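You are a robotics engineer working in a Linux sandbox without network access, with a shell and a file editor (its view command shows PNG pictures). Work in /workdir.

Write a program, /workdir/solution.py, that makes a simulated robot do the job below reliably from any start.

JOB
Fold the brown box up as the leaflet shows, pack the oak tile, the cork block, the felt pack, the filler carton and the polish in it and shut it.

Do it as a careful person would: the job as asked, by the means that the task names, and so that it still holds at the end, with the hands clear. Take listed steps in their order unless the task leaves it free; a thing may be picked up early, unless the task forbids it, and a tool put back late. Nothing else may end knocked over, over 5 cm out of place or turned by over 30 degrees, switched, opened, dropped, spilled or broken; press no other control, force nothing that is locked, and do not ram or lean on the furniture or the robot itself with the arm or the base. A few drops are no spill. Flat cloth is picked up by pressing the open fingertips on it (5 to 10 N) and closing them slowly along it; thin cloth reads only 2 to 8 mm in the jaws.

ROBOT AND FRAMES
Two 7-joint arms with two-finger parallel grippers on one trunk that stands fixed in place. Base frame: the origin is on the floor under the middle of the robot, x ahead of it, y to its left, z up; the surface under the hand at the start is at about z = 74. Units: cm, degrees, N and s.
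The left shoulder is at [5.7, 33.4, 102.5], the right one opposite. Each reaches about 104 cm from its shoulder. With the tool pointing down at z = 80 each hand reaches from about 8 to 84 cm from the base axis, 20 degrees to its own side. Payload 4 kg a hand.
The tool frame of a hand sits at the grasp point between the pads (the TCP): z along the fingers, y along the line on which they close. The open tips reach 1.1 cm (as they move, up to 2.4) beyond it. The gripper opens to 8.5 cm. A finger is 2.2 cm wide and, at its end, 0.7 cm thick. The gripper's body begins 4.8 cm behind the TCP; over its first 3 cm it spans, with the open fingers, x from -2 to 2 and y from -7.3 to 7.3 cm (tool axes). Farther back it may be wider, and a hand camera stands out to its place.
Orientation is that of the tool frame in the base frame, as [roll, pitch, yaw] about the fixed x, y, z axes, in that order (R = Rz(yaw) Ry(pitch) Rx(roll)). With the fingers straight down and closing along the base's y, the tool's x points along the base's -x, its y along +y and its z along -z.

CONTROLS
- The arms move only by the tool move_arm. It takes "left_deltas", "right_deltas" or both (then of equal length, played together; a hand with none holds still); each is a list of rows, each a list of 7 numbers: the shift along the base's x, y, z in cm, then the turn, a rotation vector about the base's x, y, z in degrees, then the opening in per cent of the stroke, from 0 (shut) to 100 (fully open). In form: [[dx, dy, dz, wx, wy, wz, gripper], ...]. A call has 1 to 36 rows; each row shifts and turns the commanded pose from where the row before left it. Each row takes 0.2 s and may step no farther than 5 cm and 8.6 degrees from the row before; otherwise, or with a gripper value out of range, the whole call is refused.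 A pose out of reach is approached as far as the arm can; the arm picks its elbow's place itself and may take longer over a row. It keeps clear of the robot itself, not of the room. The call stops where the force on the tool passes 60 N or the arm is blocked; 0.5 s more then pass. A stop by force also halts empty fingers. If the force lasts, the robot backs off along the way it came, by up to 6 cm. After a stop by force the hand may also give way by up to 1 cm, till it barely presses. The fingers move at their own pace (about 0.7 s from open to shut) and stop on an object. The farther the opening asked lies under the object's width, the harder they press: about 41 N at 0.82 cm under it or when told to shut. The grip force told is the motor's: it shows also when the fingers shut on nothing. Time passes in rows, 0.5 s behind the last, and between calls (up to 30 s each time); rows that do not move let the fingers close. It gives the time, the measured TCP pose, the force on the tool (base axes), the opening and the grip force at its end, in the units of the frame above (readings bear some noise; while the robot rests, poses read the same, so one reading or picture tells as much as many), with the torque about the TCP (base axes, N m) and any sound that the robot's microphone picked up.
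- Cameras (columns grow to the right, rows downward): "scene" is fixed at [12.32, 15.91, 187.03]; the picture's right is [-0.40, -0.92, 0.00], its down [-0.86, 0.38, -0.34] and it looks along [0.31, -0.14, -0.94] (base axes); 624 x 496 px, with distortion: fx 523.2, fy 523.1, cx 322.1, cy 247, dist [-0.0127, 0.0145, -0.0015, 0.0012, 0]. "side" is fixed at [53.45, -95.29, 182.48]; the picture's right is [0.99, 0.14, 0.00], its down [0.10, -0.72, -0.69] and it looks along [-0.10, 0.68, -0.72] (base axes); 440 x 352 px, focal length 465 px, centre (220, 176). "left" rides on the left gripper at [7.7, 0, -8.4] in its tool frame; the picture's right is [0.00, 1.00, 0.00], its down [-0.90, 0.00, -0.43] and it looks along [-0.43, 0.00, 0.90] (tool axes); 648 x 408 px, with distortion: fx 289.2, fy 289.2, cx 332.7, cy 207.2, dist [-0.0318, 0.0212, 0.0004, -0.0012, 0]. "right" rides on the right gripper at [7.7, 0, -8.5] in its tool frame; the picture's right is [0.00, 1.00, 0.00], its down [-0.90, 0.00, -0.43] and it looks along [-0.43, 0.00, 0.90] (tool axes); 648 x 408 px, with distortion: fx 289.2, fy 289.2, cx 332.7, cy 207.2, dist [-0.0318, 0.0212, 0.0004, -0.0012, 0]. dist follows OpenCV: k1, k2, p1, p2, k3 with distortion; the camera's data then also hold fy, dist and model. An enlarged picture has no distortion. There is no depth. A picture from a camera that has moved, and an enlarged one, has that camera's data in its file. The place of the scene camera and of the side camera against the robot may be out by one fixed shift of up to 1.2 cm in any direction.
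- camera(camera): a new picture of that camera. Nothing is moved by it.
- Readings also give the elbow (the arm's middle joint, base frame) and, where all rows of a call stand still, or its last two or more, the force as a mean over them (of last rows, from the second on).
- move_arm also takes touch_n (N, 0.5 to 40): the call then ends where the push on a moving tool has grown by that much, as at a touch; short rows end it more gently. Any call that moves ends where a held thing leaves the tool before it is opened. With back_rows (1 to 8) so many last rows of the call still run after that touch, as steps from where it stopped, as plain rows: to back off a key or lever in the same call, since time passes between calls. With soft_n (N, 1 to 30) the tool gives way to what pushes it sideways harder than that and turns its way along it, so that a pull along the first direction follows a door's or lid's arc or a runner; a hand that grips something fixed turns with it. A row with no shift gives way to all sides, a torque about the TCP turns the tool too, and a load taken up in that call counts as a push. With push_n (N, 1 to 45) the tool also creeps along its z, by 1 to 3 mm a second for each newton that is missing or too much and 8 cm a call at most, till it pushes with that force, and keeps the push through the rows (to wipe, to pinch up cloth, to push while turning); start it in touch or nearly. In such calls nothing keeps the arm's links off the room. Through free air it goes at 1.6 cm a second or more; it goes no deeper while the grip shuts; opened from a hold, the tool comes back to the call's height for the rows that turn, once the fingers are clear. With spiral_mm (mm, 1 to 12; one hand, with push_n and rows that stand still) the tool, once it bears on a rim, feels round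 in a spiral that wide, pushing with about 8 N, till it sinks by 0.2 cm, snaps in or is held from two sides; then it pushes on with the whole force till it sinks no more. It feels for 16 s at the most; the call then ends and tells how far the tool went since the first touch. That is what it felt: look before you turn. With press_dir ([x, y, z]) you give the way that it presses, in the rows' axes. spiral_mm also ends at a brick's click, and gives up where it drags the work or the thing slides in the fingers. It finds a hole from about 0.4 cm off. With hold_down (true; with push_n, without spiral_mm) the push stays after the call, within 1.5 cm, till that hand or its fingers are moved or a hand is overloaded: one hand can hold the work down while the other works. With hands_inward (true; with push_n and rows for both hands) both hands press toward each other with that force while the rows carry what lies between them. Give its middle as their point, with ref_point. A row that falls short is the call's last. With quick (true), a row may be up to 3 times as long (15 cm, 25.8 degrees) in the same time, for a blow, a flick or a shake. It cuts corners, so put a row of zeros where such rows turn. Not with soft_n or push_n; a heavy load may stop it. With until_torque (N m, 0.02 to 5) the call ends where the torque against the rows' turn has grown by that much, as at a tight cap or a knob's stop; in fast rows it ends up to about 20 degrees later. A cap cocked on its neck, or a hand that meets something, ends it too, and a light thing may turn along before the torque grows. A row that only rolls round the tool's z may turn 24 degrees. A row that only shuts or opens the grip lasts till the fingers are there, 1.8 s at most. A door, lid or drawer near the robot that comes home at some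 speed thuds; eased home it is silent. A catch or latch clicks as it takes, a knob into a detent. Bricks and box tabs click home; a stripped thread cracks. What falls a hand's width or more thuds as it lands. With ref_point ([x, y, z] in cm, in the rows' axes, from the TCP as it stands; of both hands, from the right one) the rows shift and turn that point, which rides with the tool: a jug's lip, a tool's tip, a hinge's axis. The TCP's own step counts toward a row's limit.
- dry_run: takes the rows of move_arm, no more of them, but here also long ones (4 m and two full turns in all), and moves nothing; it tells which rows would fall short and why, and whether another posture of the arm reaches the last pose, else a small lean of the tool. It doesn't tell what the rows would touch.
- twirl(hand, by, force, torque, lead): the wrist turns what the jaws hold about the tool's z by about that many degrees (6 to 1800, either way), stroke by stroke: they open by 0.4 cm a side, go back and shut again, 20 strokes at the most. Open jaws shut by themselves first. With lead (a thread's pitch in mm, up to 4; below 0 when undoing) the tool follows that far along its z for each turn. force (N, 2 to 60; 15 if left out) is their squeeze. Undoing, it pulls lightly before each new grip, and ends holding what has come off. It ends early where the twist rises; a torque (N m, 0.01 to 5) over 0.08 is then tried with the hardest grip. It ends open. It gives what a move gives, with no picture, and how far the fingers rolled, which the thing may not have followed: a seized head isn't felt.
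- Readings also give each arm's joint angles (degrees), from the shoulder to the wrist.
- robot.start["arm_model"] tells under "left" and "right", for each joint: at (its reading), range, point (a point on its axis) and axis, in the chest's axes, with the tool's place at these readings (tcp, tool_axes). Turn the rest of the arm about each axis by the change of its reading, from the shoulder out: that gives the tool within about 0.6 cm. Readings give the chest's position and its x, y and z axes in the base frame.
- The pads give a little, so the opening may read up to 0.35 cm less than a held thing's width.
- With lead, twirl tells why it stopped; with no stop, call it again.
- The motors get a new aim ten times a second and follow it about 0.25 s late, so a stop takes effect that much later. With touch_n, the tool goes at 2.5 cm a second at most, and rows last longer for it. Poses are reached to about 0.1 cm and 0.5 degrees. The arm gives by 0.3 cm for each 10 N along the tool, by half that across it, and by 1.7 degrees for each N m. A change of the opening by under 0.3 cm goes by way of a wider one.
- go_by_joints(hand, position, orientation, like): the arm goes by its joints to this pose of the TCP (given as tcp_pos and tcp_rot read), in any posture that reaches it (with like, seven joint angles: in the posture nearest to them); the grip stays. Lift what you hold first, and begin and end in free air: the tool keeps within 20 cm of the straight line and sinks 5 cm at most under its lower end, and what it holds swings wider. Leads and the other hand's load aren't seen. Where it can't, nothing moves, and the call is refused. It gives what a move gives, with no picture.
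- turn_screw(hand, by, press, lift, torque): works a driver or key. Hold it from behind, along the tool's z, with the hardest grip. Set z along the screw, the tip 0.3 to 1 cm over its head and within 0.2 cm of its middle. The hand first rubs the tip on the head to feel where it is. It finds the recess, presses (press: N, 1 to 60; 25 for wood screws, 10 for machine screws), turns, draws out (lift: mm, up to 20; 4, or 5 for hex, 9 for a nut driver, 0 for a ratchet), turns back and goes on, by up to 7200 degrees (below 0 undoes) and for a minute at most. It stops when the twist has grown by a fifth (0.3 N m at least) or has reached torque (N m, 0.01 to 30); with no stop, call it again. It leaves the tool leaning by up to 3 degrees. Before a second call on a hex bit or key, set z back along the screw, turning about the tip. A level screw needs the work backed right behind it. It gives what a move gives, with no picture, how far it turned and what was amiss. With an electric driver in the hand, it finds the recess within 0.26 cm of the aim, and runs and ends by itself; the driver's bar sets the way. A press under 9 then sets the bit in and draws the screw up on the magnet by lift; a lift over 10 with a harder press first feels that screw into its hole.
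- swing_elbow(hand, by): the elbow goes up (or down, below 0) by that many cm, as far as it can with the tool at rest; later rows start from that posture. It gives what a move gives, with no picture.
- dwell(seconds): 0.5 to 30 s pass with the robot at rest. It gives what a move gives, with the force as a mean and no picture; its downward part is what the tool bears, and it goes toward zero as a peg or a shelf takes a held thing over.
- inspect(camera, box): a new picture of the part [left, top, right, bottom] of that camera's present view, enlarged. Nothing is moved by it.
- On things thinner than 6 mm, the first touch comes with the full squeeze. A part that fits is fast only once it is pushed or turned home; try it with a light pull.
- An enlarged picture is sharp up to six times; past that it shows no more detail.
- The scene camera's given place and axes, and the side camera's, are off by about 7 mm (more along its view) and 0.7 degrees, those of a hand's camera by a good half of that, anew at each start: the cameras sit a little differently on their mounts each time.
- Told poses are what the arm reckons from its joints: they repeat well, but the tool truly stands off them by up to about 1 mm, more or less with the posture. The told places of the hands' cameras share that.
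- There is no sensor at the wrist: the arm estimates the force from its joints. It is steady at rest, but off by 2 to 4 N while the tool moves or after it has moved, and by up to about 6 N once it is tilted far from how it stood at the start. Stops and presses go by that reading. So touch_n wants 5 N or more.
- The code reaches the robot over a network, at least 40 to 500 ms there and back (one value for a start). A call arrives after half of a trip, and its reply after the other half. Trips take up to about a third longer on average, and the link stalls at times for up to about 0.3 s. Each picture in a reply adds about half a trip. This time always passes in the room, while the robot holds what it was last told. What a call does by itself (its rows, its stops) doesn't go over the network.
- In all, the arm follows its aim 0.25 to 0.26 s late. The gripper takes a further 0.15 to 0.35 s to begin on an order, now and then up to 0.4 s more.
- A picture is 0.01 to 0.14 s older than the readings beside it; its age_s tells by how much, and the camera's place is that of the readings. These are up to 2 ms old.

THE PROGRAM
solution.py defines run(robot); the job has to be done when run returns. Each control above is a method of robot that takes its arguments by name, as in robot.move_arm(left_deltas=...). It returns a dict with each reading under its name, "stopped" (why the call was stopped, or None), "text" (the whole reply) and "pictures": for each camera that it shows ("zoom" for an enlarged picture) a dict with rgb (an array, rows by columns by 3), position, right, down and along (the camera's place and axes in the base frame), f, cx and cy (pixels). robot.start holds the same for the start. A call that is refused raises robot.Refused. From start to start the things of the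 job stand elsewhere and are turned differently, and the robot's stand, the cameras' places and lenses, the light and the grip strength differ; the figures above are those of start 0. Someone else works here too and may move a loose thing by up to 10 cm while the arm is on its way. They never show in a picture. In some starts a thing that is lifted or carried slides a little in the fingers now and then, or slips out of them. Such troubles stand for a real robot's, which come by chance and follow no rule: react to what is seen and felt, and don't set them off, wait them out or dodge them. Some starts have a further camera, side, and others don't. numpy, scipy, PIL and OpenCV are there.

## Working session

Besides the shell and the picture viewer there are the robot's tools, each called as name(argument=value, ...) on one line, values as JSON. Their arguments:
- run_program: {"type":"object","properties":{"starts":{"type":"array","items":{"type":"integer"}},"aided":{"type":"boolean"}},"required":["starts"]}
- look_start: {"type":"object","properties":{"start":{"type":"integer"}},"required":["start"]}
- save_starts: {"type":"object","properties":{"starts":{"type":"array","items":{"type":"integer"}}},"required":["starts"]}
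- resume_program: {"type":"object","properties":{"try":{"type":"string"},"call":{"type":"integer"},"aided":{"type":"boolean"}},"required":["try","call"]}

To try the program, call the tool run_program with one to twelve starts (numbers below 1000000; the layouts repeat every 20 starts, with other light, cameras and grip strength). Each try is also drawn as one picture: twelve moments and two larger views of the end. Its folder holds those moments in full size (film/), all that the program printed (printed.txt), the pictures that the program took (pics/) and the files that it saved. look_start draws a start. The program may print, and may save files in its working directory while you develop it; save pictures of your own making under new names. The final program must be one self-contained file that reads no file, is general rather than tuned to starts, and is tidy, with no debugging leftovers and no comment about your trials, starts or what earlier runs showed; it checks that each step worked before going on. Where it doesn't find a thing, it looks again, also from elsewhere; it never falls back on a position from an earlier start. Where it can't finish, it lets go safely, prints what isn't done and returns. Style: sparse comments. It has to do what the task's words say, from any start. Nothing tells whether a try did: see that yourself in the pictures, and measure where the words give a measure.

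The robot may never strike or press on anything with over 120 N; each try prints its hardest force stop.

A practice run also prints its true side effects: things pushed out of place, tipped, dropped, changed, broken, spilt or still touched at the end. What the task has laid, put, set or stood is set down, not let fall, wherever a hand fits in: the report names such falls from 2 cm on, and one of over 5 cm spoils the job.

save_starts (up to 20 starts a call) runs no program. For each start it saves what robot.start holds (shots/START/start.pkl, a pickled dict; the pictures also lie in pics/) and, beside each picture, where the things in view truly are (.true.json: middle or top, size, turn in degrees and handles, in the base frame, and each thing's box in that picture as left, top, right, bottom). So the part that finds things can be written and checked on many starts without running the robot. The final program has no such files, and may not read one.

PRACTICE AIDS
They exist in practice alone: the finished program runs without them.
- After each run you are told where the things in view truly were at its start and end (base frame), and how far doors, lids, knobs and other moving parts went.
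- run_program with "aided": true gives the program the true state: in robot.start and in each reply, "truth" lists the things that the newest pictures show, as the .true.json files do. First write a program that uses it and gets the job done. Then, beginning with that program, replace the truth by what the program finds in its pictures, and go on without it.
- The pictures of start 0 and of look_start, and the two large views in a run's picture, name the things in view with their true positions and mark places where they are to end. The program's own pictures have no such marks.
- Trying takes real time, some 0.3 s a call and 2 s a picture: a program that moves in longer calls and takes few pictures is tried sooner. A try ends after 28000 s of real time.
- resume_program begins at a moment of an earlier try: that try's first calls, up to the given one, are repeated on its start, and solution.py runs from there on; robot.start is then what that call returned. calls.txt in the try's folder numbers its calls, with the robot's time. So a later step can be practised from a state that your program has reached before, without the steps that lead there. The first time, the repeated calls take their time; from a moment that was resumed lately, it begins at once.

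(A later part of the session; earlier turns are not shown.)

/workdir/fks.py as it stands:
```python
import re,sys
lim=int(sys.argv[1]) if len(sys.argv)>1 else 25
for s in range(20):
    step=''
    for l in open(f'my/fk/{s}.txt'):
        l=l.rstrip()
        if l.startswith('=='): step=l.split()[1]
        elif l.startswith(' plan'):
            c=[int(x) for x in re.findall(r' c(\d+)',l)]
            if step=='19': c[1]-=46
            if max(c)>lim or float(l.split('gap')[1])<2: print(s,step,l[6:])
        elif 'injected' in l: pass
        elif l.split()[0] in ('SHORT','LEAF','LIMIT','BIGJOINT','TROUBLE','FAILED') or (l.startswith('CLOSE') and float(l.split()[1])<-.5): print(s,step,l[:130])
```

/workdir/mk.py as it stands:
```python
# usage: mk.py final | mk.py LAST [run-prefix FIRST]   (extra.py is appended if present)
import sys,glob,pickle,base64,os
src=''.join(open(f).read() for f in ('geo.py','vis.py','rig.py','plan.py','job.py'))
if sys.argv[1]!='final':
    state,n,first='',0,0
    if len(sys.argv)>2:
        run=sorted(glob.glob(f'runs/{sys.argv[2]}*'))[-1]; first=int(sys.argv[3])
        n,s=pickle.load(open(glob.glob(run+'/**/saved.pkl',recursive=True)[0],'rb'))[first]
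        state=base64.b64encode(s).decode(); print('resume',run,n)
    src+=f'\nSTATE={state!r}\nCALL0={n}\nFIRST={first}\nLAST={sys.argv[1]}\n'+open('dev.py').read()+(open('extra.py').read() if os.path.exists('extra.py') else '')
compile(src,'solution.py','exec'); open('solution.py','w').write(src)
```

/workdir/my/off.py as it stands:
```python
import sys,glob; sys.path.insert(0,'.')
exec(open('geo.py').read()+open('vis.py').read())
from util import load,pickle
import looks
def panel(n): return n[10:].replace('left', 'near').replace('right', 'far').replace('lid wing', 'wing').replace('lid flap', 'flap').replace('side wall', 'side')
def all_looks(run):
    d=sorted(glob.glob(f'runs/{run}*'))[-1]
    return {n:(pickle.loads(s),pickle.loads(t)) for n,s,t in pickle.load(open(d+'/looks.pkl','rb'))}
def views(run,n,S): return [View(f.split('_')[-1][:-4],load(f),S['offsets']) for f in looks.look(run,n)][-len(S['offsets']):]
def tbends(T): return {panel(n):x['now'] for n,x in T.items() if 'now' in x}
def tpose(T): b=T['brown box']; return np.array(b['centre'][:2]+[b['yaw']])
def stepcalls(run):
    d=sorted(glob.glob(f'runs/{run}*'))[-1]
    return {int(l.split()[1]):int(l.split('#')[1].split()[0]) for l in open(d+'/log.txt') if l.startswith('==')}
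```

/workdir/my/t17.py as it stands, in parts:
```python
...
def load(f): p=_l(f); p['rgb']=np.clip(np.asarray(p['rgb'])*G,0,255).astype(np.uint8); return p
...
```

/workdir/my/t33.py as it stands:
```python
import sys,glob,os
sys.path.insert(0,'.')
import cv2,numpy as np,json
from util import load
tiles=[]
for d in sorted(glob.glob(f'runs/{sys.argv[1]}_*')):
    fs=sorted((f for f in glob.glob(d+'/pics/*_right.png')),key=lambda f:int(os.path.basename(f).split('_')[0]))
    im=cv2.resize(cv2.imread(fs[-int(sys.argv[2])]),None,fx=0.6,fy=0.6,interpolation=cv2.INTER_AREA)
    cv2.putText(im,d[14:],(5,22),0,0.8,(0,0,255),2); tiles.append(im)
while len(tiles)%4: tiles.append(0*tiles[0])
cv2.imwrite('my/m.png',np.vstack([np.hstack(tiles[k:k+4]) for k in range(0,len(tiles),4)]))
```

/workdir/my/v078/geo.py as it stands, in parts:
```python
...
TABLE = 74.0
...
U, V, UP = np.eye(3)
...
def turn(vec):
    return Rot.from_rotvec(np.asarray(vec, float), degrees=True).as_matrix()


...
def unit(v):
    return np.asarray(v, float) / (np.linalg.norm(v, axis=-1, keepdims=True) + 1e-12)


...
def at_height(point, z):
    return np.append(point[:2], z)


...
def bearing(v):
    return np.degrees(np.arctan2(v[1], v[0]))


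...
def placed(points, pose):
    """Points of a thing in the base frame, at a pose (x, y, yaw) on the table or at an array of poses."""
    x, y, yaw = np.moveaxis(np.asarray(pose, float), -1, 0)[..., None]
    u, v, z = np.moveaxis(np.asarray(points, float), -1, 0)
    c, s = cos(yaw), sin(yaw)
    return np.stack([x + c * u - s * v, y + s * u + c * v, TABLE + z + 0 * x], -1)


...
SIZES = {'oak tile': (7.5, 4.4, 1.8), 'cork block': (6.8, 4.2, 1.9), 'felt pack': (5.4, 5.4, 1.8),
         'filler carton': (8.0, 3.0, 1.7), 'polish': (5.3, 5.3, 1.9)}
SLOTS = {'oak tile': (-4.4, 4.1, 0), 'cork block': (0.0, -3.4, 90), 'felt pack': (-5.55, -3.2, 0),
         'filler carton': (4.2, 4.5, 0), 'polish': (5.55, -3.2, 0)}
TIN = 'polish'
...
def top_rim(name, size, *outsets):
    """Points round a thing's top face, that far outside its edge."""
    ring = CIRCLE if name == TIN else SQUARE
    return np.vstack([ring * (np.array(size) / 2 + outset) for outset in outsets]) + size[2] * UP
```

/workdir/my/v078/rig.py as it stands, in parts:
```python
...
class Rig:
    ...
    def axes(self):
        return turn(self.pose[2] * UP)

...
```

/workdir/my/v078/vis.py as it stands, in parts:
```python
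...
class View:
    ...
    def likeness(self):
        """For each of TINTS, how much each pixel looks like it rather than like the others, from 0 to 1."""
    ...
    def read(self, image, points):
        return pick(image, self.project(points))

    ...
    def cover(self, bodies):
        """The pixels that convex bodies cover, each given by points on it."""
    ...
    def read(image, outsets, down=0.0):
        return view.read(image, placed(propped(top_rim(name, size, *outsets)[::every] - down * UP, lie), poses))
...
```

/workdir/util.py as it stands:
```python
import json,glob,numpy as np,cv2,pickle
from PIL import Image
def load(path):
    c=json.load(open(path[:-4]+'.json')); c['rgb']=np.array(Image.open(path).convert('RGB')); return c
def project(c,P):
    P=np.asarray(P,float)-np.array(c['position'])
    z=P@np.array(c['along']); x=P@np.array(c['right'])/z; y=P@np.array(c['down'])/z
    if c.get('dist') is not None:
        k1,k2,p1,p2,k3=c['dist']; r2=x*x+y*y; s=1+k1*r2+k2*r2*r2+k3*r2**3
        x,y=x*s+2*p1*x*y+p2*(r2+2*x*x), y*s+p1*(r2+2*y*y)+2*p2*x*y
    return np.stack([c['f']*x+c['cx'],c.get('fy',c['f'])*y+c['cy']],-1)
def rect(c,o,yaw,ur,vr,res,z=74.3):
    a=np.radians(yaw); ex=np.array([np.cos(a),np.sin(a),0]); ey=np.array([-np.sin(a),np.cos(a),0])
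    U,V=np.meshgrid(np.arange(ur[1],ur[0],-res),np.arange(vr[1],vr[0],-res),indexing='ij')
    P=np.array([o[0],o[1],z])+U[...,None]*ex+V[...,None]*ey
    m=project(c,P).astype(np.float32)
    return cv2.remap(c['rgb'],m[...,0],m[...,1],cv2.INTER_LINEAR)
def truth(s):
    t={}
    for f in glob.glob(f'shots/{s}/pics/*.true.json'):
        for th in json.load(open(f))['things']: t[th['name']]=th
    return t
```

```bash
cd /workdir && grep -l "not in its place" runs/*/printed.txt | tr '\n' ' '; echo; grep -c "" /dev/null; python3 - <<'E'
import glob,re
for f in sorted(glob.glob('runs/*/log.txt')):
    t=open(f).read()
    seen={}
    for m in re.finditer(r' (\w{3})@(\[[^\]]*\])t([\d.]+)',t):
        seen.setdefault(m[1],(m[2],m[3]))
    if seen: print(f[5:-8],seen)
E
sed -n 95,150p geo.py; grep -n "def to_box" -A8 rig.py; ls extra* my/extra* 2>/dev/null
```

```text
runs/035_start16/printed.txt runs/040_start23/printed.txt runs/059_start1013/printed.txt runs/063_start70/printed.txt runs/077_start3035/printed.txt runs/078_start113/printed.txt 
0
059_start1002 {'oak': ('[-7.3,15.3,2.6]', '90'), 'cor': ('[-1.8,13,2.5]', '157'), 'fel': ('[0.4,-19.7,0.9]', '0'), 'fil': ('[13.7,-22.2,0.8]', '0'), 'pol': ('[-6.2,-29.6,0.9]', '0')}
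059_start1005 {'oak': ('[8.6,35.6,0.9]', '180')}
059_start1009 {'oak': ('[-19.7,29,0.9]', '180'), 'cor': ('[4.5,0.8,1.2]', '180')}
059_start1011 {'oak': ('[-11.3,46.3,2.3]', '24'), 'cor': ('[-6.7,14,3.1]', '26'), 'fel': ('[-5.9,-4.7,1.2]', '180'), 'fil': ('[4,4.3,1.1]', '0'), 'pol': ('[-5.9,-27.4,0.9]', '0')}
059_start1013 {'oak': ('[-3.2,14.2,1.5]', '4'), 'cor': ('[-2.8,-0.4,2.4]', '18'), 'fel': ('[6.3,-24.2,0.9]', '0'), 'fil': ('[25.2,-19.7,0.8]', '0')}
059_start1016 {'oak': ('[-2.2,7.1,1.2]', '0'), 'cor': ('[-3.1,22.7,5.3]', '17'), 'fel': ('[8.8,-24.9,0.9]', '0'), 'fil': ('[1.5,-13.5,1.5]', '90'), 'pol': ('[10.3,-29.7,0.9]', '0')}
059_start64 {'oak': ('[-16.9,13.6,0.9]', '0'), 'cor': ('[-2.2,8.1,3.6]', '84'), 'fel': ('[3,-48.5,0.9]', '0'), 'fil': ('[12.1,-22.5,0.8]', '0'), 'pol': ('[2.9,-34.3,0.9]', '0')}
059_start67 {'oak': ('[1.4,18.7,1.2]', '0'), 'cor': ('[1.4,9.9,2.1]', '16')}
060_start1005 {'oak': ('[8.3,39.9,0.9]', '180')}
061_start1000 {'oak': ('[5.2,43.1,0.9]', '0'), 'cor': ('[-18.3,33.8,0.9]', '0'), 'fel': ('[2.1,-24.8,1.8]', '19'), 'fil': ('[0.8,-28.6,0.8]', '0'), 'pol': ('[-0.8,-15.4,0.9]', '0')}
061_start1001 {'oak': ('[8.4,53.1,0.9]', '0'), 'cor': ('[-2.4,42.6,0.9]', '0'), 'fel': ('[3.5,-25,0.9]', '0'), 'fil': ('[9.8,-15.6,0.8]', '0'), 'pol': ('[1.6,-18.6,0.9]', '180')}
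061_start1003 {'oak': ('[11.1,44.5,0.9]', '0'), 'cor': ('[-14.9,33.3,0.9]', '0'), 'fel': ('[0,-35.7,0.9]', '0'), 'fil': ('[13.4,-20.6,0.8]', '0'), 'pol': ('[-4.9,-27.2,0.9]', '0')}
061_start1006 {'oak': ('[7.3,46,0.9]', '0'), 'cor': ('[-10.4,42.6,0.9]', '0'), 'fel': ('[-9.8,-21.9,0.9]', '0'), 'fil': ('[10.3,-31.9,0.8]', '0'), 'pol': ('[-7.6,-40.2,0.9]', '0')}
061_start1008 {'oak': ('[-11.2,16,2.2]', '90'), 'cor': ('[-6.3,48.8,0.9]', '0'), 'fel': ('[6.4,-21.3,0.9]', '0'), 'fil': ('[21.6,-22.1,0.8]', '0'), 'pol': ('[18.8,-26.5,0.9]', '0')}
061_start1010 {'oak': ('[-3.4,29.1,1.2]', '0'), 'cor': ('[-16.7,42.4,0.9]', '0'), 'fel': ('[9.8,-29.6,0.9]', '0'), 'fil': ('[12.8,-11,3.5]', '48'), 'pol': ('[1.7,-18.4,0.9]', '0')}
061_start1015 {'oak': ('[10,41.4,0.9]', '0'), 'cor': ('[-18.6,44.7,2.1]', '90'), 'fel': ('[-0.1,-14.1,2.7]', '90')}
061_start1017 {'oak': ('[2.5,32.6,1.7]', '8'), 'cor': ('[14.2,34.2,0.9]', '0'), 'fel': ('[-3.6,-16.2,0.9]', '180'), 'fil': ('[-12.9,-26.5,0.8]', '0'), 'pol': ('[-20.7,-13.5,0.9]', '0')}
062_start1015 {'fel': ('[-0,-14.1,2.7]', '90')}
077_start3021 {'fil': ('[13.6,-26.5,0.8]', '0')}

def propped(points, lie):
    """Points of a thing in a lie (its tilt about its length, its tilt about its width, its level) or in an array of lies."""
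    return points @ turn(lie * [-1, -1, 0]) + lie[..., None, :] * UP


def differ(a, b, limits):
    return bool(np.any(np.abs(a - b) > limits))


def mirrored(*half):
    return list(half) + [(-u, v) for u, v in half[::-1]]


# Each panel: its parent, the way outward from its crease, the crease's place along that way, and its flat outline.
PANELS = {
    'floor': (None, V, 0.0, mirrored((SIDE_U, -WALL_V), (SIDE_U, WALL_V))),
    'front wall': ('floor', -V, WALL_V, mirrored((10.3, -WALL_V), (10.3, -15.54))),
    'wall top': ('front wall', -V, 15.54, mirrored((10.3, -15.54), (10.3, -16.24))),
    'inner wall': ('wall top', -V, 16.24, mirrored((9.9, -16.24), (9.57, -INNER_EDGE), (7.3, -INNER_EDGE), (7.1, -21.2),
                                                   (4.2, -21.2), (4.0, -INNER_EDGE))),
    'back wall': ('floor', V, WALL_V, mirrored((SIDE_U, WALL_V), (SIDE_U, LID_V))),
    'lid': ('back wall', V, LID_V, mirrored((WING_U, LID_V), (WING_U, FLAP_V))),
    'flap': ('lid', V, FLAP_V, mirrored((9.2, FLAP_V), (8.05, FLAP_V + FLAP))),
    **{f'{name} {part}': (parent, out, crease, [(side * u, v) for u, v in outline])
       for side, name in SIDES.items() for part, parent, out, crease, outline in (
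           ('side', 'floor', side * U, SIDE_U, [(SIDE_U, -EAR_V), (15.07, -EAR_V), (15.07, EAR_V), (SIDE_U, EAR_V)]),
           ('front ear', name + ' side', -V, EAR_V, [(10.55, -EAR_V), (14.9, -EAR_V), (14.9, -14.25), (13.9, -16.3),
                                                     (10.55, -16.3)]),
           ('back ear', name + ' side', V, EAR_V, [(10.55, EAR_V), (14.9, EAR_V), (14.9, 13.9), (13.9, 15.9),
                                                   (10.55, 15.9)]),
           ('wing', 'lid', side * U, WING_U, [(WING_U, 16.2), (10.7, 16.3), (12.0, 17.5), (13.0, 19.0), (13.8, 20.6),
                                              (13.8, 33.45), (WING_U, 35.1)]))},
}
LOCKED = {'front wall': 90, 'wall top': 95, 'inner wall': 85,
          **{f'{name} {part}': 90 for name in SIDES.values() for part in ('side', 'front ear')}}


def rim(outline, spacing=0.8):
    """Points along an outline, and the way outward at each."""
    corners = np.array([(u, v, 0.0) for u, v in outline])
    ahead = np.roll(corners, -1, 0)
    sense = np.sign(np.cross(corners, ahead)[:, 2].sum())
    points, normals = [], []
    for a, b in zip(corners, ahead):
        count = round(np.linalg.norm(b - a) / spacing)
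        points += [a + (b - a) * (k + 0.5) / count for k in range(count)]
        normals += [sense * np.cross(unit(b - a), UP)] * count
    return np.array(points), np.array(normals)


def field(outline, spacing=2.5):
    """Points along an outline and spread over what it encloses."""
    low, high = np.min(outline, 0), np.max(outline, 0)
    inner = grid(*[np.arange(a + 1.5, b - 1, spacing) for a, b in zip(low, high)], [0])
    return np.vstack([rim(outline, 1.2)[0], inner])
115:    def to_box(self, p):
116-        return (p - at_height(self.pose, TABLE)) @ self.axes
117-
118-    def reading(self, hand, name):
119-        return np.array(self.last[f'{hand}_{name}'], float)
120-
121-    def measured(self, hand):
122-        return self.reading(hand, 'tcp_pos'), Rot.from_euler('xyz', self.reading(hand, 'tcp_rot'), degrees=True).as_matrix()
123-
my/extra_drop.py
my/extra_early.py
my/extra_random.py
my/extra_resume.py
```

```bash
cd /workdir && python3 my/t33.py 078 3; for s in 112 115 117; do echo == $s; cat runs/078_start$s/printed.txt; done; cat fall.sh
```

```text
== 112
Could not raise the front wall: its edge has not come up
Could not fold the near wing up: the near wing is bent by only 0 degrees
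The box is folded, packed and shut.
== 115
Could not raise the front wall: its edge has not come up
Could not raise the front wall: its edge has not come up
Could not fold the near wing up: the near wing is bent by only 0 degrees
The box is folded, packed and shut.
== 117
Could not fold the near wing up: the near wing is bent by only 0 degrees
The box is folded, packed and shut.
# [RETRY=1] fall.sh [cost limit]: stand-in on all 20 layouts, two at a time
rm -f my/fk/*.txt; python3 mk.py 99
seq 0 19 | xargs -P2 -n10 sh -c 'd=$(mktemp -d -p /workdir/my); ln -s /workdir/shots /workdir/my $d; cd $d; python3 /workdir/fake.py "$@" 2>&1; rm $d/*; rmdir $d' _ | grep "DONE\|Error" | sed 's/DONE.*/DONE/' | sort | uniq -c
python3 fks.py ${1:-70} | cut -c1-100 | head -${2:-40}
```

View /workdir/my/m.png

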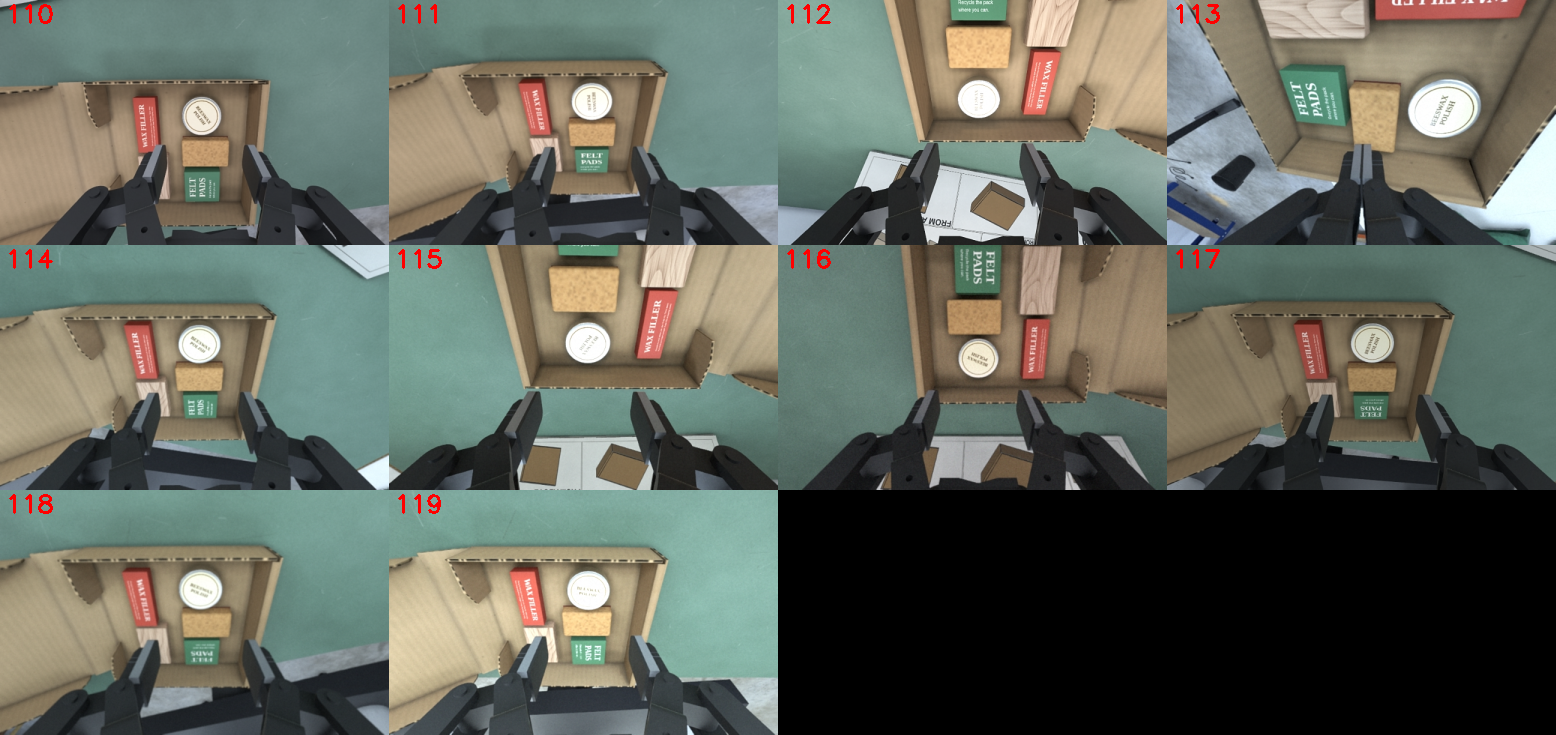

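```bash
cd /workdir && cat > my/lk.py <<'E'
import sys
for r in sys.argv[1:]:
    L=[l.split() for l in open(f'runs/{r}/calls.txt')]
    print(r,' '.join(f'{l[0]}({float(l[1]):.0f})' for i,l in enumerate(L) if l[-1]=='camera' and (i+1==len(L) or L[i+1][-1]!='camera')))
E
python3 my/lk.py 078_start112 078_start115 078_start117 | cut -c1-420; grep -c "near wing up" runs/0[5-7]*/printed.txt | grep -v ":0"; grep -h "wing up\|side up\|flap up" runs/0[5-7]*/printed.txt | sort | uniq -c
```

```text
078_start112 6(11) 12(43) 26(68) 33(83) 48(110) 53(125) 62(144) 67(159) 76(178) 81(184) 90(204) 95(211) 104(230) 111(246) 119(258) 127(265) 132(270) 140(282) 150(302) 156(312) 176(340) 183(353) 195(380) 201(385) 206(389) 218(415) 223(421) 235(446) 241(456) 252(473) 262(488) 274(516) 279(523) 291(545) 300(555) 305(565) 314(579) 323(590) 329(600) 339(614) 348(625) 354(635) 364(650) 373(661) 378(670) 388(688) 397(700) 4
078_start115 6(11) 12(44) 26(73) 31(82) 46(111) 51(126) 60(148) 66(165) 75(186) 80(195) 89(217) 95(228) 104(249) 110(260) 118(273) 125(280) 130(286) 138(300) 145(306) 150(312) 158(325) 168(346) 174(358) 195(392) 200(399) 212(427) 218(433) 225(447) 237(476) 243(487) 255(516) 261(526) 272(546) 278(561) 290(591) 295(602) 312(633) 321(646) 329(659) 339(678) 348(690) 354(705) 364(722) 373(734) 379(746) 388(761) 397(774) 4
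078_start117 6(12) 12(44) 26(70) 31(76) 46(103) 52(121) 61(140) 66(154) 75(174) 80(180) 89(199) 94(206) 103(226) 110(242) 118(254) 128(274) 134(285) 156(315) 164(331) 176(357) 182(363) 188(371) 200(398) 205(402) 217(428) 223(438) 234(456) 244(471) 256(500) 261(508) 272(528) 281(539) 287(549) 296(563) 305(574) 310(581) 320(596) 329(607) 334(616) 343(630) 352(642) 357(651) 366(665) 375(678) 380(689) 405(739)
runs/053_start52/printed.txt:1
runs/054_start52/printed.txt:1
runs/061_start1015/printed.txt:1
runs/061_start1017/printed.txt:1
runs/063_start75/printed.txt:1
runs/064_start80/printed.txt:1
runs/072_start107/printed.txt:8
runs/078_start112/printed.txt:1
runs/078_start115/printed.txt:1
runs/078_start117/printed.txt:1
      1 Could not fold the far wing up: the far wing is bent by only 4 degrees
      1 Could not fold the near side up: the near side is bent by only 0 degrees
     10 Could not fold the near wing up: the near wing is bent by only 0 degrees
      2 Could not fold the near wing up: the near wing is bent by only 12 degrees
      4 Could not fold the near wing up: the near wing is bent by only 6 degrees
      1 Not done: fold the near wing up, fold the far wing up, fold the flap up, raise the back wall, pack the oak tile, pack the cork block, pack the felt pack, pack the filler carton, pack the polish, check the packing, shut the lid
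```

```bash
cd /workdir && python3 looks.py 078_start112 3 0.55 195:scene,left,right && cp my/m.png my/a.png; python3 looks.py 078_start115 3 0.55 212:scene,left,right && cp my/m.png my/b.png; python3 looks.py 078_start117 3 0.55 176:scene,left,right && python3 -c "
import cv2,numpy as np
cv2.imwrite('my/m.png',np.vstack([cv2.imread(f'my/{x}.png') for x in 'abm']))"; cat my/extra_drop.py my/extra_random.py; grep -n "WALL_V *[,=].*=\|^WALL\|^SIDE_U\|^CARD\|EAR_V *[,=].*=" geo.py | head -5; grep -A28 "== 9 " runs/061_start1015/log.txt | cut -c1-230;  grep -A28 "== 9 " runs/061_start1017/log.txt | cut -c1-230
```

```text
DROPS = {'oak tile': [(1, 24, 15)], 'cork block': [(9.5, 22, 16.7)], 'felt pack': [(-4, -9.3, 9)], 'filler carton': [(0, -2, 8)], 'polish': [(5, -11.3, 9)]}
CARRY = []
@patch(Job, 'put_in')
def _(g, old, name, size, work, helper):
    CARRY[:] = [name, work.hand]
    try: return old(name, size, work, helper)
    finally: CARRY.clear()
@patch(Rig, 'move')
def _(g, old, ways, step=3.0, rest=0, **o):
    if CARRY and DROPS.get(CARRY[0]) and step == 2.0:
        name, hand = CARRY; p = np.array(DROPS[name].pop(0), float)
        if True:
            old({hand: [at_height(g.aimed(hand), p[2]), p]})
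            old({hand: [(p, None, g.opening[hand] + 1.2)]}, rest=8)
            g.call('camera', camera='scene'); g.call('camera', camera=hand); t = g.robot.truth[name]
            log(f"DROP {name} from {fmt(p)} -> {fmt(g.to_box(t['centre']))} yaw {t['yaw'] - g.pose[2]:.0f} tilt {t['tilt']}", True)
            raise Slip('dropped')
    return old(ways, step, rest, **o)
@patch(Job, 'pick_up')
def _(g, old, name):
    r = old(name); t = g.robot.truth[name]; log(f" picked {fmt(r[1].poses[1])} true {fmt(g.to_box(t['centre']))} tilt {t['tilt']}"); return r
_init = Bench.__init__
def init(g, robot):
    robot.start = dict(robot.start, pictures={c: p for c, p in robot.start['pictures'].items() if c != 'side'}); _init(g, robot)
    RNG[:] = [np.random.default_rng(int(np.asarray(robot.start['pictures']['scene']['rgb'], int).sum()) if robot.start['pictures'] else 0)]
Bench.__init__ = init
RNG, CARRY, DROPPED = [], [], set()
@patch(Job, 'put_in')
def _(g, old, name, size, work, helper):
    far = np.linalg.norm((g.tip(work.hand) - work.poses[2][0])[:2])
    CARRY[:] = [name, work.hand, min(far, 30) * RNG[0].uniform(0, 1), work.poses[2][0]]
    try: return old(name, size, work, helper)
    finally: CARRY.clear()
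@patch(Rig, 'call')
def _(g, old, control, **a):
    if CARRY and CARRY[0] not in DROPPED and control == 'move_arm' and CARRY[1] + '_deltas' in a:
        name, hand, left, goal = CARRY; rows = np.array(a[hand + '_deltas'])
        near = np.linalg.norm((g.tip(hand) + np.cumsum(rows[:, :3], 0) @ g.axes - goal)[:, :2], axis=1) < left + 1
        if near.any():
            k = max(0, near.argmax() - 2); rows[k:, 6] = np.minimum(100, rows[k:, 6] + 20); a[hand + '_deltas'] = rows.tolist()
            old(control, **{key: v[:k + 3] if key.endswith('deltas') else v for key, v in a.items()})
            g.aim.update({h: g.measured(h) for h in HANDS}); DROPPED.add(name)
            old('dwell', seconds=2); old('camera', camera='scene'); old('camera', camera=hand); t = g.robot.truth[name]
            log(f"DROP #{g.robot.n} {name[:4]} {fmt(g.to_box(t['centre']))} tilt {t['tilt']:.0f}", True)
            raise Slip('x')
    return old(control, **a)
@patch(Job, 'check_packing')
def _(g, old):
    old(); log('PACKED ' + ' '.join(fmt(g.to_box(g.robot.truth[n]['centre']) - at_height(SLOTS[n], 0)) for n in SIZES), True)
20:CARD = 0.3
21:SIDE_U, WING_U = 10.15, 9.7
22:EAR_V, WALL_V, LID_V, FLAP_V, INNER_EDGE = 10.32, 10.66, 15.55, 35.85, 20.9
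23:WALL, LID, WING, FLAP = 4.9, 20.3, 4.1, 3.95
== 9 fold the near wing up #133 t284
 plan l c2 [-15.6,22.5,7]A(-180;-0,-7) sw32 r9.0 + r c18 [4.5,20.5,9]A(0;-8,-30) sw32 r1.0 gap3.4
 #134 t290 travel l:[-15.6,22.5,7] F[-1,1,1] r:[4.4,20.5,8.8] F[-1,1,1] box[-0.1,-0.1,-0.4,0] 
 elbow right 55->32.0 q[23,74,-56,39,51,52,-69]
 look #138 err[0.2,0.1,0.4] fel[0.4,0.7,-2.1] no-fel
 #139 t296 hold_down r:[4.5,20.6,1.7] F[-1,-1,1] l:[-15.6,23.3,0.8] F[-1,0,1] 
 #140 t298 hold_down r:[4.4,20.5,0.5] F[2,-3,23] l:[-15.6,23.3,-0] F[-3,1,8] 
 #141 t299 lift_edge l:[-14.8,23.3,0.1] F[-20,1,10] 
 #142 t303 lift_edge l:[-12.6,23.2,2.9] F[-2,0,2] box[0.1,-0.1,-0.4,0] 
 #143 t306 fold_panel l:[-8.1,23.2,1.3] F[-1,0,2] 
 #145 t316 fold_panel l:[-12.9,23.3,3.1] F[1,2,2] 
 #146 t317 rise l:[-12.9,23.3,9] F[-1,0,2] r:[4.6,20.5,9] F[1,0,-0] 
 look #149 err[0.1,0,0] fel[0.4,0.7,-2.1] no-fel
TROUBLE #149 the near wing is bent by only 0 degrees
 #150 t321 let_go l:[-13.1,23,12] F[-1,1,2] box[-0.1,-0.1,-0,0] 
 #151 t323 let_go r:[3.9,19.1,11.4] F[-1,-1,1] 
 look #154 err[0.1,0.1,-0] fel[0.4,0.7,-2.1] no-fel
 plan r c19 [-15.6,22.5,7]A(-180;-0,-21) sw32 r9.0 + l c5 [4.5,24.5,9]A(-90;-0,8) sw32 r9.0 gap3.8
 #155 t332 travel l:[4.5,24.6,9] F[-1,3,3] r:[-15.7,22.6,7] F[-0,1,0] 
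 elbow right 61->32.0 q[34,73,-64,47,60,63,89]
 look #159 err[0,0,-0.3]
 #160 t339 hold_down l:[4.5,24.6,1.2] F[0,1,3] r:[-15.6,23.2,1.1] F[-1,-1,0] box[-0,-0.1,0.3,0] 
 #161 t341 hold_down l:[4.5,24.6,0.3] F[6,2,36] r:[-15.6,23.2,0.2] F[-1,-0,5] 
 #162 t343 lift_edge r:[-14.9,23.2,0.2] F[-18,1,5] 
 #163 t346 lift_edge r:[-13.8,23,2.6] F[-20,-1,6] box[0.6,-0.2,1.3,0] Nw=37 
 #164 t350 fold_panel r:[-7.8,23.1,1.8] F[-1,3,6] Nw=154 
 #166 t359 fold_panel r:[-12.8,23.1,3.4] F[-1,-0,1] Nw=92 
 #167 t361 rise l:[4.7,24.6,9] F[-0,0,1] r:[-12.8,23.1,9] F[-0,-0,0] 
 look #170 err[0.1,-0,-0.2]
== 9 fold the near wing up #136 t307
 plan r c5 [-15.6,27,7]A(-180;-0,-7) sw32 r9.0 + l c2 [4.5,29,9]A(0;8,-0) sw32 r9.0 gap6.2
 #137 t317 travel l:[4.5,29,8.8] F[-1,-0,-1] r:[-15.7,27,7] F[-0,-0,-0] 
 elbow right 65->32.0 q[28,66,-74,84,65,71,83]
 look #142 err[-0.2,0.1,0.1] no-pol
 #143 t324 hold_down l:[4.5,28.9,1.2] F[-1,-2,1] r:[-15.6,27.8,0.9] F[1,-2,2] box[0.1,-0.2,-0.1,0] 
 #144 t326 hold_down l:[4.5,28.9,0.3] F[6,-1,41] r:[-15.6,27.7,-0.4] F[1,-2,0] 
 #145 t328 lift_edge r:[-14.8,27.7,0.3] F[-15,-2,7] 
 #146 t331 lift_edge r:[-12.2,27.3,2.6] F[1,-2,-0] 
 #147 t335 fold_panel r:[-8,27.4,1.2] F[1,-0,0] 
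 #149 t344 fold_panel r:[-12.7,27.6,3.1] F[1,-1,2] 
 #150 t347 rise l:[4.5,28.8,8.9] F[0,-1,-0] r:[-12.7,27.6,8.9] F[1,-1,1] 
 look #153 err[-0.2,0.1,0.2] no-pol
TROUBLE #153 the near wing is bent by only 0 degrees
 #154 t351 let_go r:[-12.7,27.2,11.8] F[1,-1,0] 
 #155 t352 let_go l:[5.1,28.8,11.8] F[-1,-1,-1] 
 look #158 err[-0.2,0.1,0.1] no-cor no-pol
 plan r c2 [-15.6,22.5,7]A(-180;-0,-0) sw32 r9.0 + l c2 [4.5,24.5,9]A(0;8,8) sw32 r9.0 gap5.9
 #159 t356 travel l:[4.6,24.4,8.9] F[-1,0,-1] r:[-15.6,22.4,6.9] F[2,-1,0] 
 look #162 err[-0.2,0.1,0.1] no-pol
 #163 t360 hold_down l:[4.5,24.4,1.2] F[-2,-0,1] r:[-15.6,22.4,0.7] F[1,-1,1] 
 #164 t362 hold_down l:[4.4,24.4,0.3] F[4,0,43] r:[-15.6,22.5,-0] F[0,-5,8] 
 #165 t364 lift_edge r:[-14.8,22.6,0] F[-18,1,8] 
 #166 t367 lift_edge r:[-13.8,22.5,2.7] F[-19,-0,7] box[0.4,-0.2,0.9,0] Nw=40 
 #167 t370 fold_panel r:[-7.9,22.5,1.5] F[1,-1,6] Nw=156 
 #169 t380 fold_panel r:[-12.9,22.4,3] F[0,-1,-1] Nw=93 
 #170 t381 rise l:[4.5,24.3,8.9] F[-2,1,-0] r:[-12.9,22.4,8.9] F[0,-2,0] 
 look #173 err[-0.2,0,-0.3] no-pol
== 10 fold the far wing up #173 t381
```

View /workdir/my/m.png

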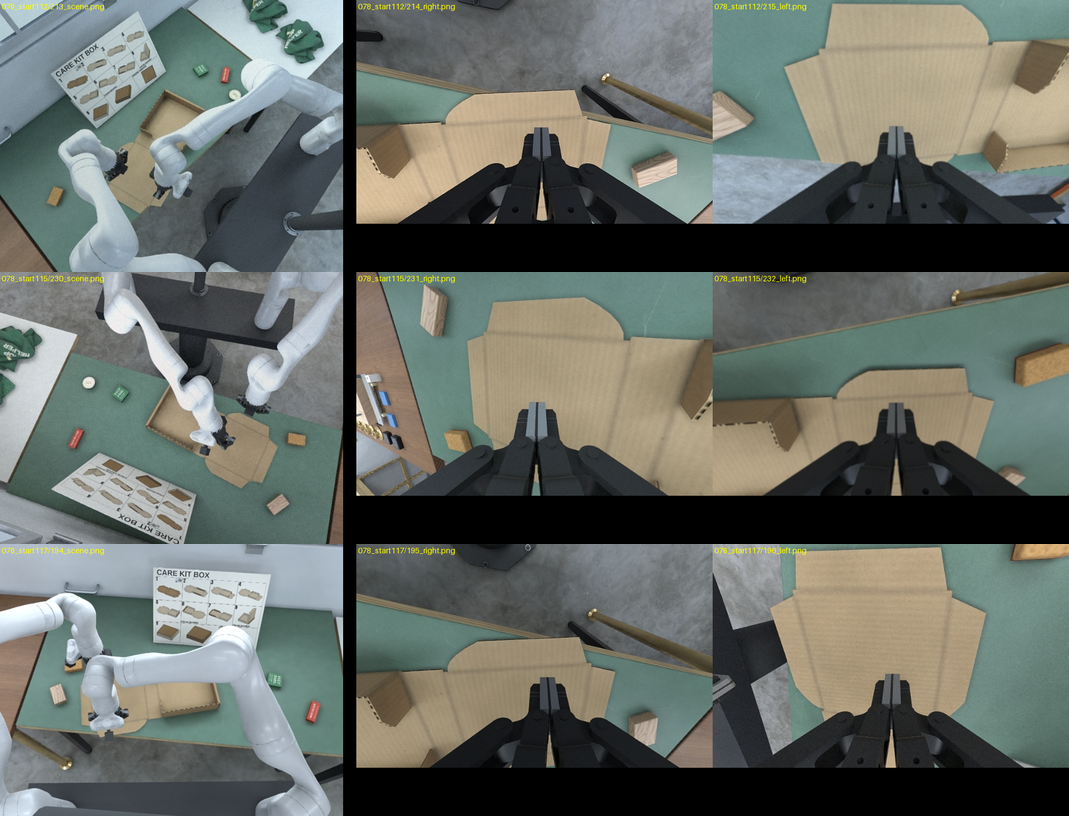

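```bash
cd /workdir && cat > my/t40.py <<'E'
import glob,re,json,pickle,numpy as np
exec(open('geo.py').read())
R=[]
for f in sorted(glob.glob('runs/0[5-7]*/log.txt')):
    for m in re.finditer(r' slid (\[.*?\]) true (\[.*?\]) tilt (\d+)',open(f).read()):
        a,b=json.loads(m[1]),json.loads(m[2])
        R.append(b)
        if max(map(abs,a))>0.05 or max(map(abs,b[:2]))>0.6: print(f[5:-8],a,b,m[3])
R=np.array(R); print(len(R),R.std(0))
E={n:[] for n in SIZES}; P={n:[] for n in SIZES}
for f in sorted(glob.glob('runs/0[5-7]*/looks.pkl')):
    for n,s,t in pickle.load(open(f,'rb')):
        S,T=pickle.loads(s),pickle.loads(t)
        if 'brown box' not in T: continue
        b=T['brown box']
        for k,(pose,size,lie) in [(k,v) for k,v in S['things'].items() if len(v)==3 and np.ndim(v[0])]:
            if k not in T: continue
            m=(np.append(pose[:2]-S['pose'][:2],0)@turn(S['pose'][2]*UP))[:2]-SLOTS[k][:2]
            tr=((np.array(T[k]['centre'])-b['centre'])@turn(b['yaw']*UP))[:2]-SLOTS[k][:2]
            if np.abs(tr).max()<3 and np.abs(m).max()<8 and np.abs(m).max()>1e-6 and T[k]['centre'][2]<75.6: E[k].append(m-tr); P[k].append(tr)
for k in E:
    e=np.array(E[k]); print(k,len(e),'err',np.percentile(e,[0.5,5,50,95,99.5],axis=0).T.round(1).tolist(),'true',np.percentile(P[k],[0,5,50,95,100],axis=0).T.round(1).tolist())
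E
python3 my/t40.py; cat runs/063_start70/printed.txt; grep -B14 -A3 "not in its place" runs/077_start3035/log.txt | cut -c1-200
```

```text
050_start14 [0.3, 0, 0] [0, 0, 0] 180
051_start14 [0.1, 0, 0] [0.1, -0.1, 0.3] 0
051_start14 [0, 0.1, 0] [0, 0.1, 0.1] 1
052_start14 [0.2, 0, 0] [0, 0, 0] 0
052_start14 [0, 0.4, 0] [-0.1, 0.2, 1.1] 90
054_start45 [0.1, 0, 0] [0.2, 0, 0] 0
054_start45 [0, 0.6, 0] [0, -0.1, -0.5] 0
054_start45 [-0.1, 0, 0] [-0.2, 0.1, 0] 0
054_start45 [0.2, 0, 0] [-0.2, 0, -0.3] 1
054_start45 [-0.1, 0, 0] [0, -0.1, 0] 0
054_start46 [-0.4, 0, 0] [0.3, 0, -0.9] 5
054_start46 [0, 0.2, 0] [0, -0.1, 0] 0
054_start46 [-0.1, 0, 0] [-0.4, 0, 0] 0
054_start46 [-0.1, 0, 0] [0.3, 0, -0.1] 1
054_start46 [-0.1, 0, 0] [-0.4, 0.1, 0] 0
054_start52 [-0.1, 0, 0] [-0.1, -0.1, 0] 0
054_start52 [0.1, 0, 0] [-0.1, -0.1, 0] 0
054_start52 [0.1, 0, 0] [0.1, -0.1, 0.1] 0
054_start54 [-0.1, 0, 0] [0.1, 0, 0] 0
054_start54 [0, -0.1, 0] [0, 0, 0.1] 0
054_start54 [0.6, 0, 0] [-0.2, 0, -0.4] 3
054_start54 [-0.1, 0, 0] [-0.2, 0, 0] 0
058_start1018 [0.1, 0, 0] [-0.1, 0, 0] 0
058_start1018 [0, 0.5, 0] [0.1, -0.1, 0] 1
058_start1018 [-0.6, 0, 0] [-0.3, 0.1, -0.1] 0
058_start1018 [-0.1, 0, 0] [-0.3, 0, 0] 0
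058_start1018 [-0.1, 0, 0] [-0.1, 0, 0] 179
058_start64 [-0.1, 0, 0] [0.2, 0, -0.1] 0
058_start67 [0.2, 0, 0] [-0.2, 0, 0.1] 0
059_start1002 [0.1, 0, 0] [0, 0, 1.3] 90
059_start1002 [0, 0.6, 0] [0, -0.1, 0] 172
059_start1002 [0.3, 0, 0] [-0.1, 0, -0.1] 1
059_start1002 [0.2, 0, 0] [0, 0, -0.2] 0
059_start1009 [0.4, 0, 0] [0, 0.1, -0.2] 179
059_start1011 [0.2, 0, 0] [0, -0.1, 0] 2
059_start1011 [0.7, 0, 0] [-0.1, 0, -0.3] 178
059_start1011 [0.3, 0, 0] [-0.2, 0, -0.2] 1
059_start1011 [0.1, 0, 0] [0.1, 0, -0.1] 0
059_start1013 [0.1, 0, 0] [0.1, 0, -0.1] 6
059_start1013 [0, 0.4, 0] [0, 0.1, 0.5] 15
059_start1013 [-0.8, 0, 0] [0.2, 0, -0.2] 1
059_start1013 [-1.1, 0, 0] [-0.6, 0, 0.9] 21
059_start1013 [0.5, 0, 0] [-0.1, 0, -0.3] 2
059_start1016 [0.2, 0, 0] [0.1, -0.1, 0.1] 3
059_start1016 [0, -0.3, 0] [0, 0.1, -0.3] 12
059_start1016 [0.1, 0, 0] [-0.4, 0, -0.1] 3
059_start1016 [0.1, 0, 0] [-0.4, 0, 0.5] 91
059_start1016 [0.4, 0, 0] [-0.2, -0.1, -0.5] 2
059_start64 [0.2, 0, 0] [0, 0, -0.1] 0
059_start64 [0, 0.3, 0] [-0.1, 0, 0.8] 164
059_start64 [0.1, 0, 0] [-0.1, 0, -0.1] 1
059_start64 [0.1, 0, 0] [0.1, 0, -0.1] 0
059_start67 [-0.2, 0, 0] [-0.1, -0.1, 0] 3
077_start3035 [-1, 0, 0] [0.7, 0.1, -0.2] 2
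139 [0.18921    0.11970151 0.27486911]
oak tile 708 err [[-0.3, -0.1, 0.0, 0.3, 0.6], [-1.1, -0.2, -0.0, 0.2, 0.3]] true [[-1.1, -0.6, -0.0, 0.4, 2.1], [-0.4, -0.2, -0.0, 0.1, 3.0]]
cork block 453 err [[-0.2, -0.1, 0.0, 0.3, 0.5], [-0.5, -0.2, 0.0, 0.2, 0.5]] true [[-0.3, -0.2, -0.0, 0.1, 0.1], [-0.6, -0.6, -0.3, 0.4, 0.4]]
felt pack 301 err [[-0.2, -0.1, 0.0, 0.4, 1.0], [-0.2, -0.1, 0.1, 0.2, 0.2]] true [[-0.9, -0.8, -0.1, 0.8, 0.8], [-1.3, -0.2, -0.0, 0.1, 0.2]]
filler carton 126 err [[-0.2, -0.2, 0.0, 0.3, 0.5], [-0.4, -0.2, 0.0, 0.1, 0.2]] true [[-0.5, -0.5, -0.2, -0.0, 0.4], [-0.3, -0.2, -0.0, 0.2, 0.2]]
polish 23 err [[-0.3, -0.3, -0.0, 0.1, 0.3], [-0.1, -0.1, -0.0, 0.2, 0.3]] true [[-0.6, -0.2, -0.0, 0.2, 0.3], [-0.2, -0.2, 0.0, 0.1, 0.1]]
Could not lock the front wall: the tabs have not clicked
Could not pack the filler carton: it has slipped from the fingers
Could not pack the polish: it has slipped from the fingers
Could not pack the polish: it is not in its place
The box is folded, packed and shut.
 #243 t465 travel l:[1.4,17.7,11.2] F[-1,0,2] w4.40/16 r:[0,-9.9,18] F[-1,0,-0] 
 elbow left 22->34.088759307729696 q[-17,39,-33,108,65,9,27]
 #245 t468 travel l:[-0.8,12.5,11.2] F[1,-0,3] w4.40/17 r:[0,-9.9,18] F[-1,0,-2] 
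 #246 t470 travel l:[-2.9,7.3,8.1] F[-1,-1,3] w4.40/16 r:[0,-9.9,18] F[0,1,-2] 
 #247 t471 travel l:[-4.2,4.1,8.1] F[-1,1,1] w4.40/16 r:[0,-9.9,18] F[-0,2,-0] 
 look #251 err[0,0,0.1] Nbe=95/92
 slid [-1,0,0] true [0.7,0.1,-0.2] tilt 2
 #252 t476 put_in l:[-3.3,4.1,4.1] F[-1,1,3] w4.40/16 box[-0,-0,-0.1,0] 
STOP #253 stopped in row 9 (left hand): the force on the tool changed by as much as was asked; the commanded pose now lies on the row's line, as far along as th
 #253 t478 put_in l:[-3.2,4.1,1.3] F[-1,-1,4] w4.40/16 
 #254 t480 put_in l:[-3.3,4.2,1.3] F[-1,-1,4] w5.12/0 
 #255 t481 put_in l:[-5.1,4.2,3.7] F[-1,-1,1] w5.12/0 
 #256 t483 rise l:[-5.2,4.3,12] F[-2,-0,3] w5.12/0 
 look #260 err[0,0,0.1] Nbe=96/92
TROUBLE #260 it is not in its place
 #261 t489 let_go l:[-7,4.3,14.4] F[-2,1,1] w5.12/0 
 #262 t490 let_go r:[-0.2,-9.8,21] F[-1,1,-2] 
 look #266 err[0,-0,0.1] Nbe=96/92
```

```bash
cd /workdir && cat > my/t41.py <<'E'
exec(open('my/off.py').read())
import re
rows=[]
for f in sorted(glob.glob('runs/0[5-7]*/log.txt')):
    run=f[5:-8]
    ms=list(re.finditer(r' (?:look|MOVED) #(\d+) .*\n slid (\[.*?\]) true (\[.*?\]) tilt (\d+)',open(f).read()))
    if not ms or not glob.glob(f'runs/{run}/looks.pkl'): continue
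    L=all_looks(run); ks=sorted(L)
    for m in ms:
        n=int(m[1]); S,T=L[n]
        try: vs=views(run,n,S)
        except Exception as e: continue
        name=max((k for k in SIZES if k in T and k not in S['things']),key=lambda k:T[k]['centre'][2],default=None)
        if not name or not vs or int(m[4])>25 and int(m[4])<155: continue
        c=np.array(T[name]['centre'])
        v=min(vs,key=lambda v:np.linalg.norm(v.position-c))
        along=unit(at_height(np.cross(UP,v.axes[:,0]),0)); size=SIZES[name]
        own=v.likeness[name]+(v.likeness['metal'] if name==TIN else 0)
        rim=top_rim(name,size,0); body=placed(np.vstack([rim,rim*[1,1,0]])+(c[2]-TABLE-size[2]/2)*UP,at_height(c,bearing(along)))
        ss=np.arange(-3,3.01,.1)
        sc=[(v.cover([body+s*along])*(own-0.4)).sum() for s in ss]; s=ss[np.argmax(sc)]
        cv=v.cover([body+s*along]); share=(cv*own).sum()/cv.sum()
        rows.append((run,n,name,s,share,m[2],m[3],m[4]))
        if abs(s)>0.45 or share<0.6: print(run,n,name,round(s,1),round(share,2),m[2],m[3],m[4])
for k in SIZES:
    e=np.array([r[3:5] for r in rows if r[2]==k]); print(k,len(e),np.percentile(e,[0,10,50,90,100],axis=0).T.round(2).tolist())
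E
time python3 my/t41.py; for r in 035_start16 040_start23; do grep -B12 -A3 "not in its place" runs/$r/log.txt | cut -c1-160 | head -20; done
```

```text
054_start45 358 polish -0.6 0.84 [-0.1,-0,-0] [-0,-0.1,-0] 0
054_start46 314 filler carton -0.7 0.84 [-0.1,0,0] [0.3,0,-0.1] 1
054_start54 339 polish -0.6 0.82 [-0.1,-0,-0] [-0.2,-0,0] 0
059_start1016 442 polish -0.7 0.87 [0.4,0,0] [-0.2,-0.1,-0.5] 2
059_start64 309 cork block -0.8 0.76 [0,0.3,0] [-0.1,0,0.8] 164
061_start1006 436 polish -1.4 1.09 [-0,0,0] [-0,-0,-0] 1
077_start107 345 polish -0.5 0.83 [0,0,0] [-0.1,-0,-0.1] 0
077_start3021 364 polish -0.7 0.86 [0,0,0] [-0.1,0,0.1] 0
077_start3035 356 filler carton 0.5 0.86 [0,0,0] [-0.5,0.1,-0] 0
077_start3035 380 polish -0.9 0.82 [-0,0,0] [0.3,0,0] 0
077_start3075 398 polish -1.3 0.84 [-0,0,0] [0.1,0,-0] 0
oak tile 36 [[-0.3, -0.15, 0.0, 0.2, 0.4], [0.84, 0.85, 0.93, 0.95, 0.96]]
cork block 27 [[-0.8, 0.0, 0.1, 0.2, 0.3], [0.76, 0.87, 0.9, 0.92, 0.95]]
felt pack 26 [[-0.2, -0.1, 0.0, 0.2, 0.4], [0.8, 0.86, 0.89, 0.92, 0.95]]
filler carton 23 [[-0.7, -0.1, 0.0, 0.2, 0.5], [0.84, 0.85, 0.88, 0.9, 0.91]]
polish 23 [[-1.4, -0.86, -0.2, -0.02, 0.1], [0.82, 0.83, 0.87, 0.95, 1.09]]
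 #337 t555 travel l:[0,22.1,18.1] F[2,-0,0] r:[5.7,-40.7,6.1] F[0,-1,1] w7.49/0 
 #338 t557 pack r:[5.7,-40.7,0.1] F[0,-1,2] w7.49/0 
 #339 t559 pack r:[5.7,-40.7,0.1] F[1,-1,2] w5.36/28 
 #340 t560 rise r:[5.7,-40.7,9] F[1,-0,-1] w5.36/28 
 #341 t564 travel l:[0,22.1,18.1] F[2,0,1] r:[5.5,-3.1,7.4] F[1,-1,0] w5.36/28 
 elbow right 47->32 q[4,62,-52,64,39,78,-57]
 #343 t566 pack r:[5.5,-3.2,1.6] F[-0,-1,1] w5.36/29 
 #344 t568 pack r:[5.5,-3.2,0.4] F[-2,-2,6] w5.36/28 
 #345 t569 pack r:[5.5,-3.1,0.5] F[-1,-1,1] w6.01/0 
 #346 t570 pack r:[6,-3.2,3.4] F[-0,-0,-0] w6.01/0 
 #347 t571 rise r:[6,-3.3,9.1] F[-0,-1,-1] w6.01/0 
 look #351 err[0.1,-0,0.6] wt=77/95 iw=92/85 lid=2/-2 Nfe=83/90 no-pol
TROUBLE #351 it is not in its place
 #352 t575 let_go l:[0.1,22.1,21.1] F[1,-0,-0] 
 #353 t576 let_go r:[6.5,-3.3,11.9] F[0,-0,-1] w6.01/0 
 look #357 err[0.1,-0,0.5] wt=76/95 iw=92/85 lid=2/-2 Nfe=83/90 Ffe=85/90
--
 plan r c12 [5.4,-3.2,6.2]A(25;-0,-0) sw32 + l c0 [0,22,18]A(-90;-0,-0) sw32 gap10.4
 #363 t586 pack r:[5.5,-3.2,0.2] F[0,-1,1] w7.52/0 
 #364 t589 pack r:[5.5,-3.2,0.3] F[0,-1,0] w5.33/28 
 #41 t92 rise r:[-5.2,-29.2,8.9] F[-1,-0,-1] w5.32/33 
 #42 t96 travel l:[-0,22,18] F[2,-1,-0] r:[5.5,-3.2,7.2] F[1,-1,-1] w5.32/32 
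 elbow right 19->32.0 q[11,43,-25,90,22,52,-61]
 look #47 err[0,-0.1,-0.5] no-fel no-fil
 slid [-1.3,-0,-0] true [-0.1,-0,-0] tilt 1
 #48 t103 put_in r:[6.8,-3.2,3.2] F[0,-0,-1] w5.32/32 
STOP #49 stopped in row 9 (right hand): the force on the tool changed by as much as was asked; the commanded pose now lies on the row's line, as far along as t
 #49 t106 put_in r:[6.8,-3.2,0.2] F[-0,-0,1] w5.32/32 
 #50 t108 put_in r:[6.8,-3.2,0.2] F[-0,0,0] w6.09/0 
 #51 t110 put_in r:[6.8,-3.2,3.3] F[-0,1,-0] w6.09/0 
 #52 t111 rise r:[6.8,-3.2,12.1] F[1,2,-0] w6.09/0 
 look #56 err[0,-0.1,-0.5] no-fil
TROUBLE #56 it is not in its place
 #57 t117 let_go l:[0,22,21] F[1,-1,0] 
 #58 t118 let_go r:[6.9,-3.2,15.1] F[1,0,1] w6.09/0 
 look #62 err[0,-0.1,-0.5] no-fil
real	0m37.679s
user	0m32.540s
sys	0m0.901s
```

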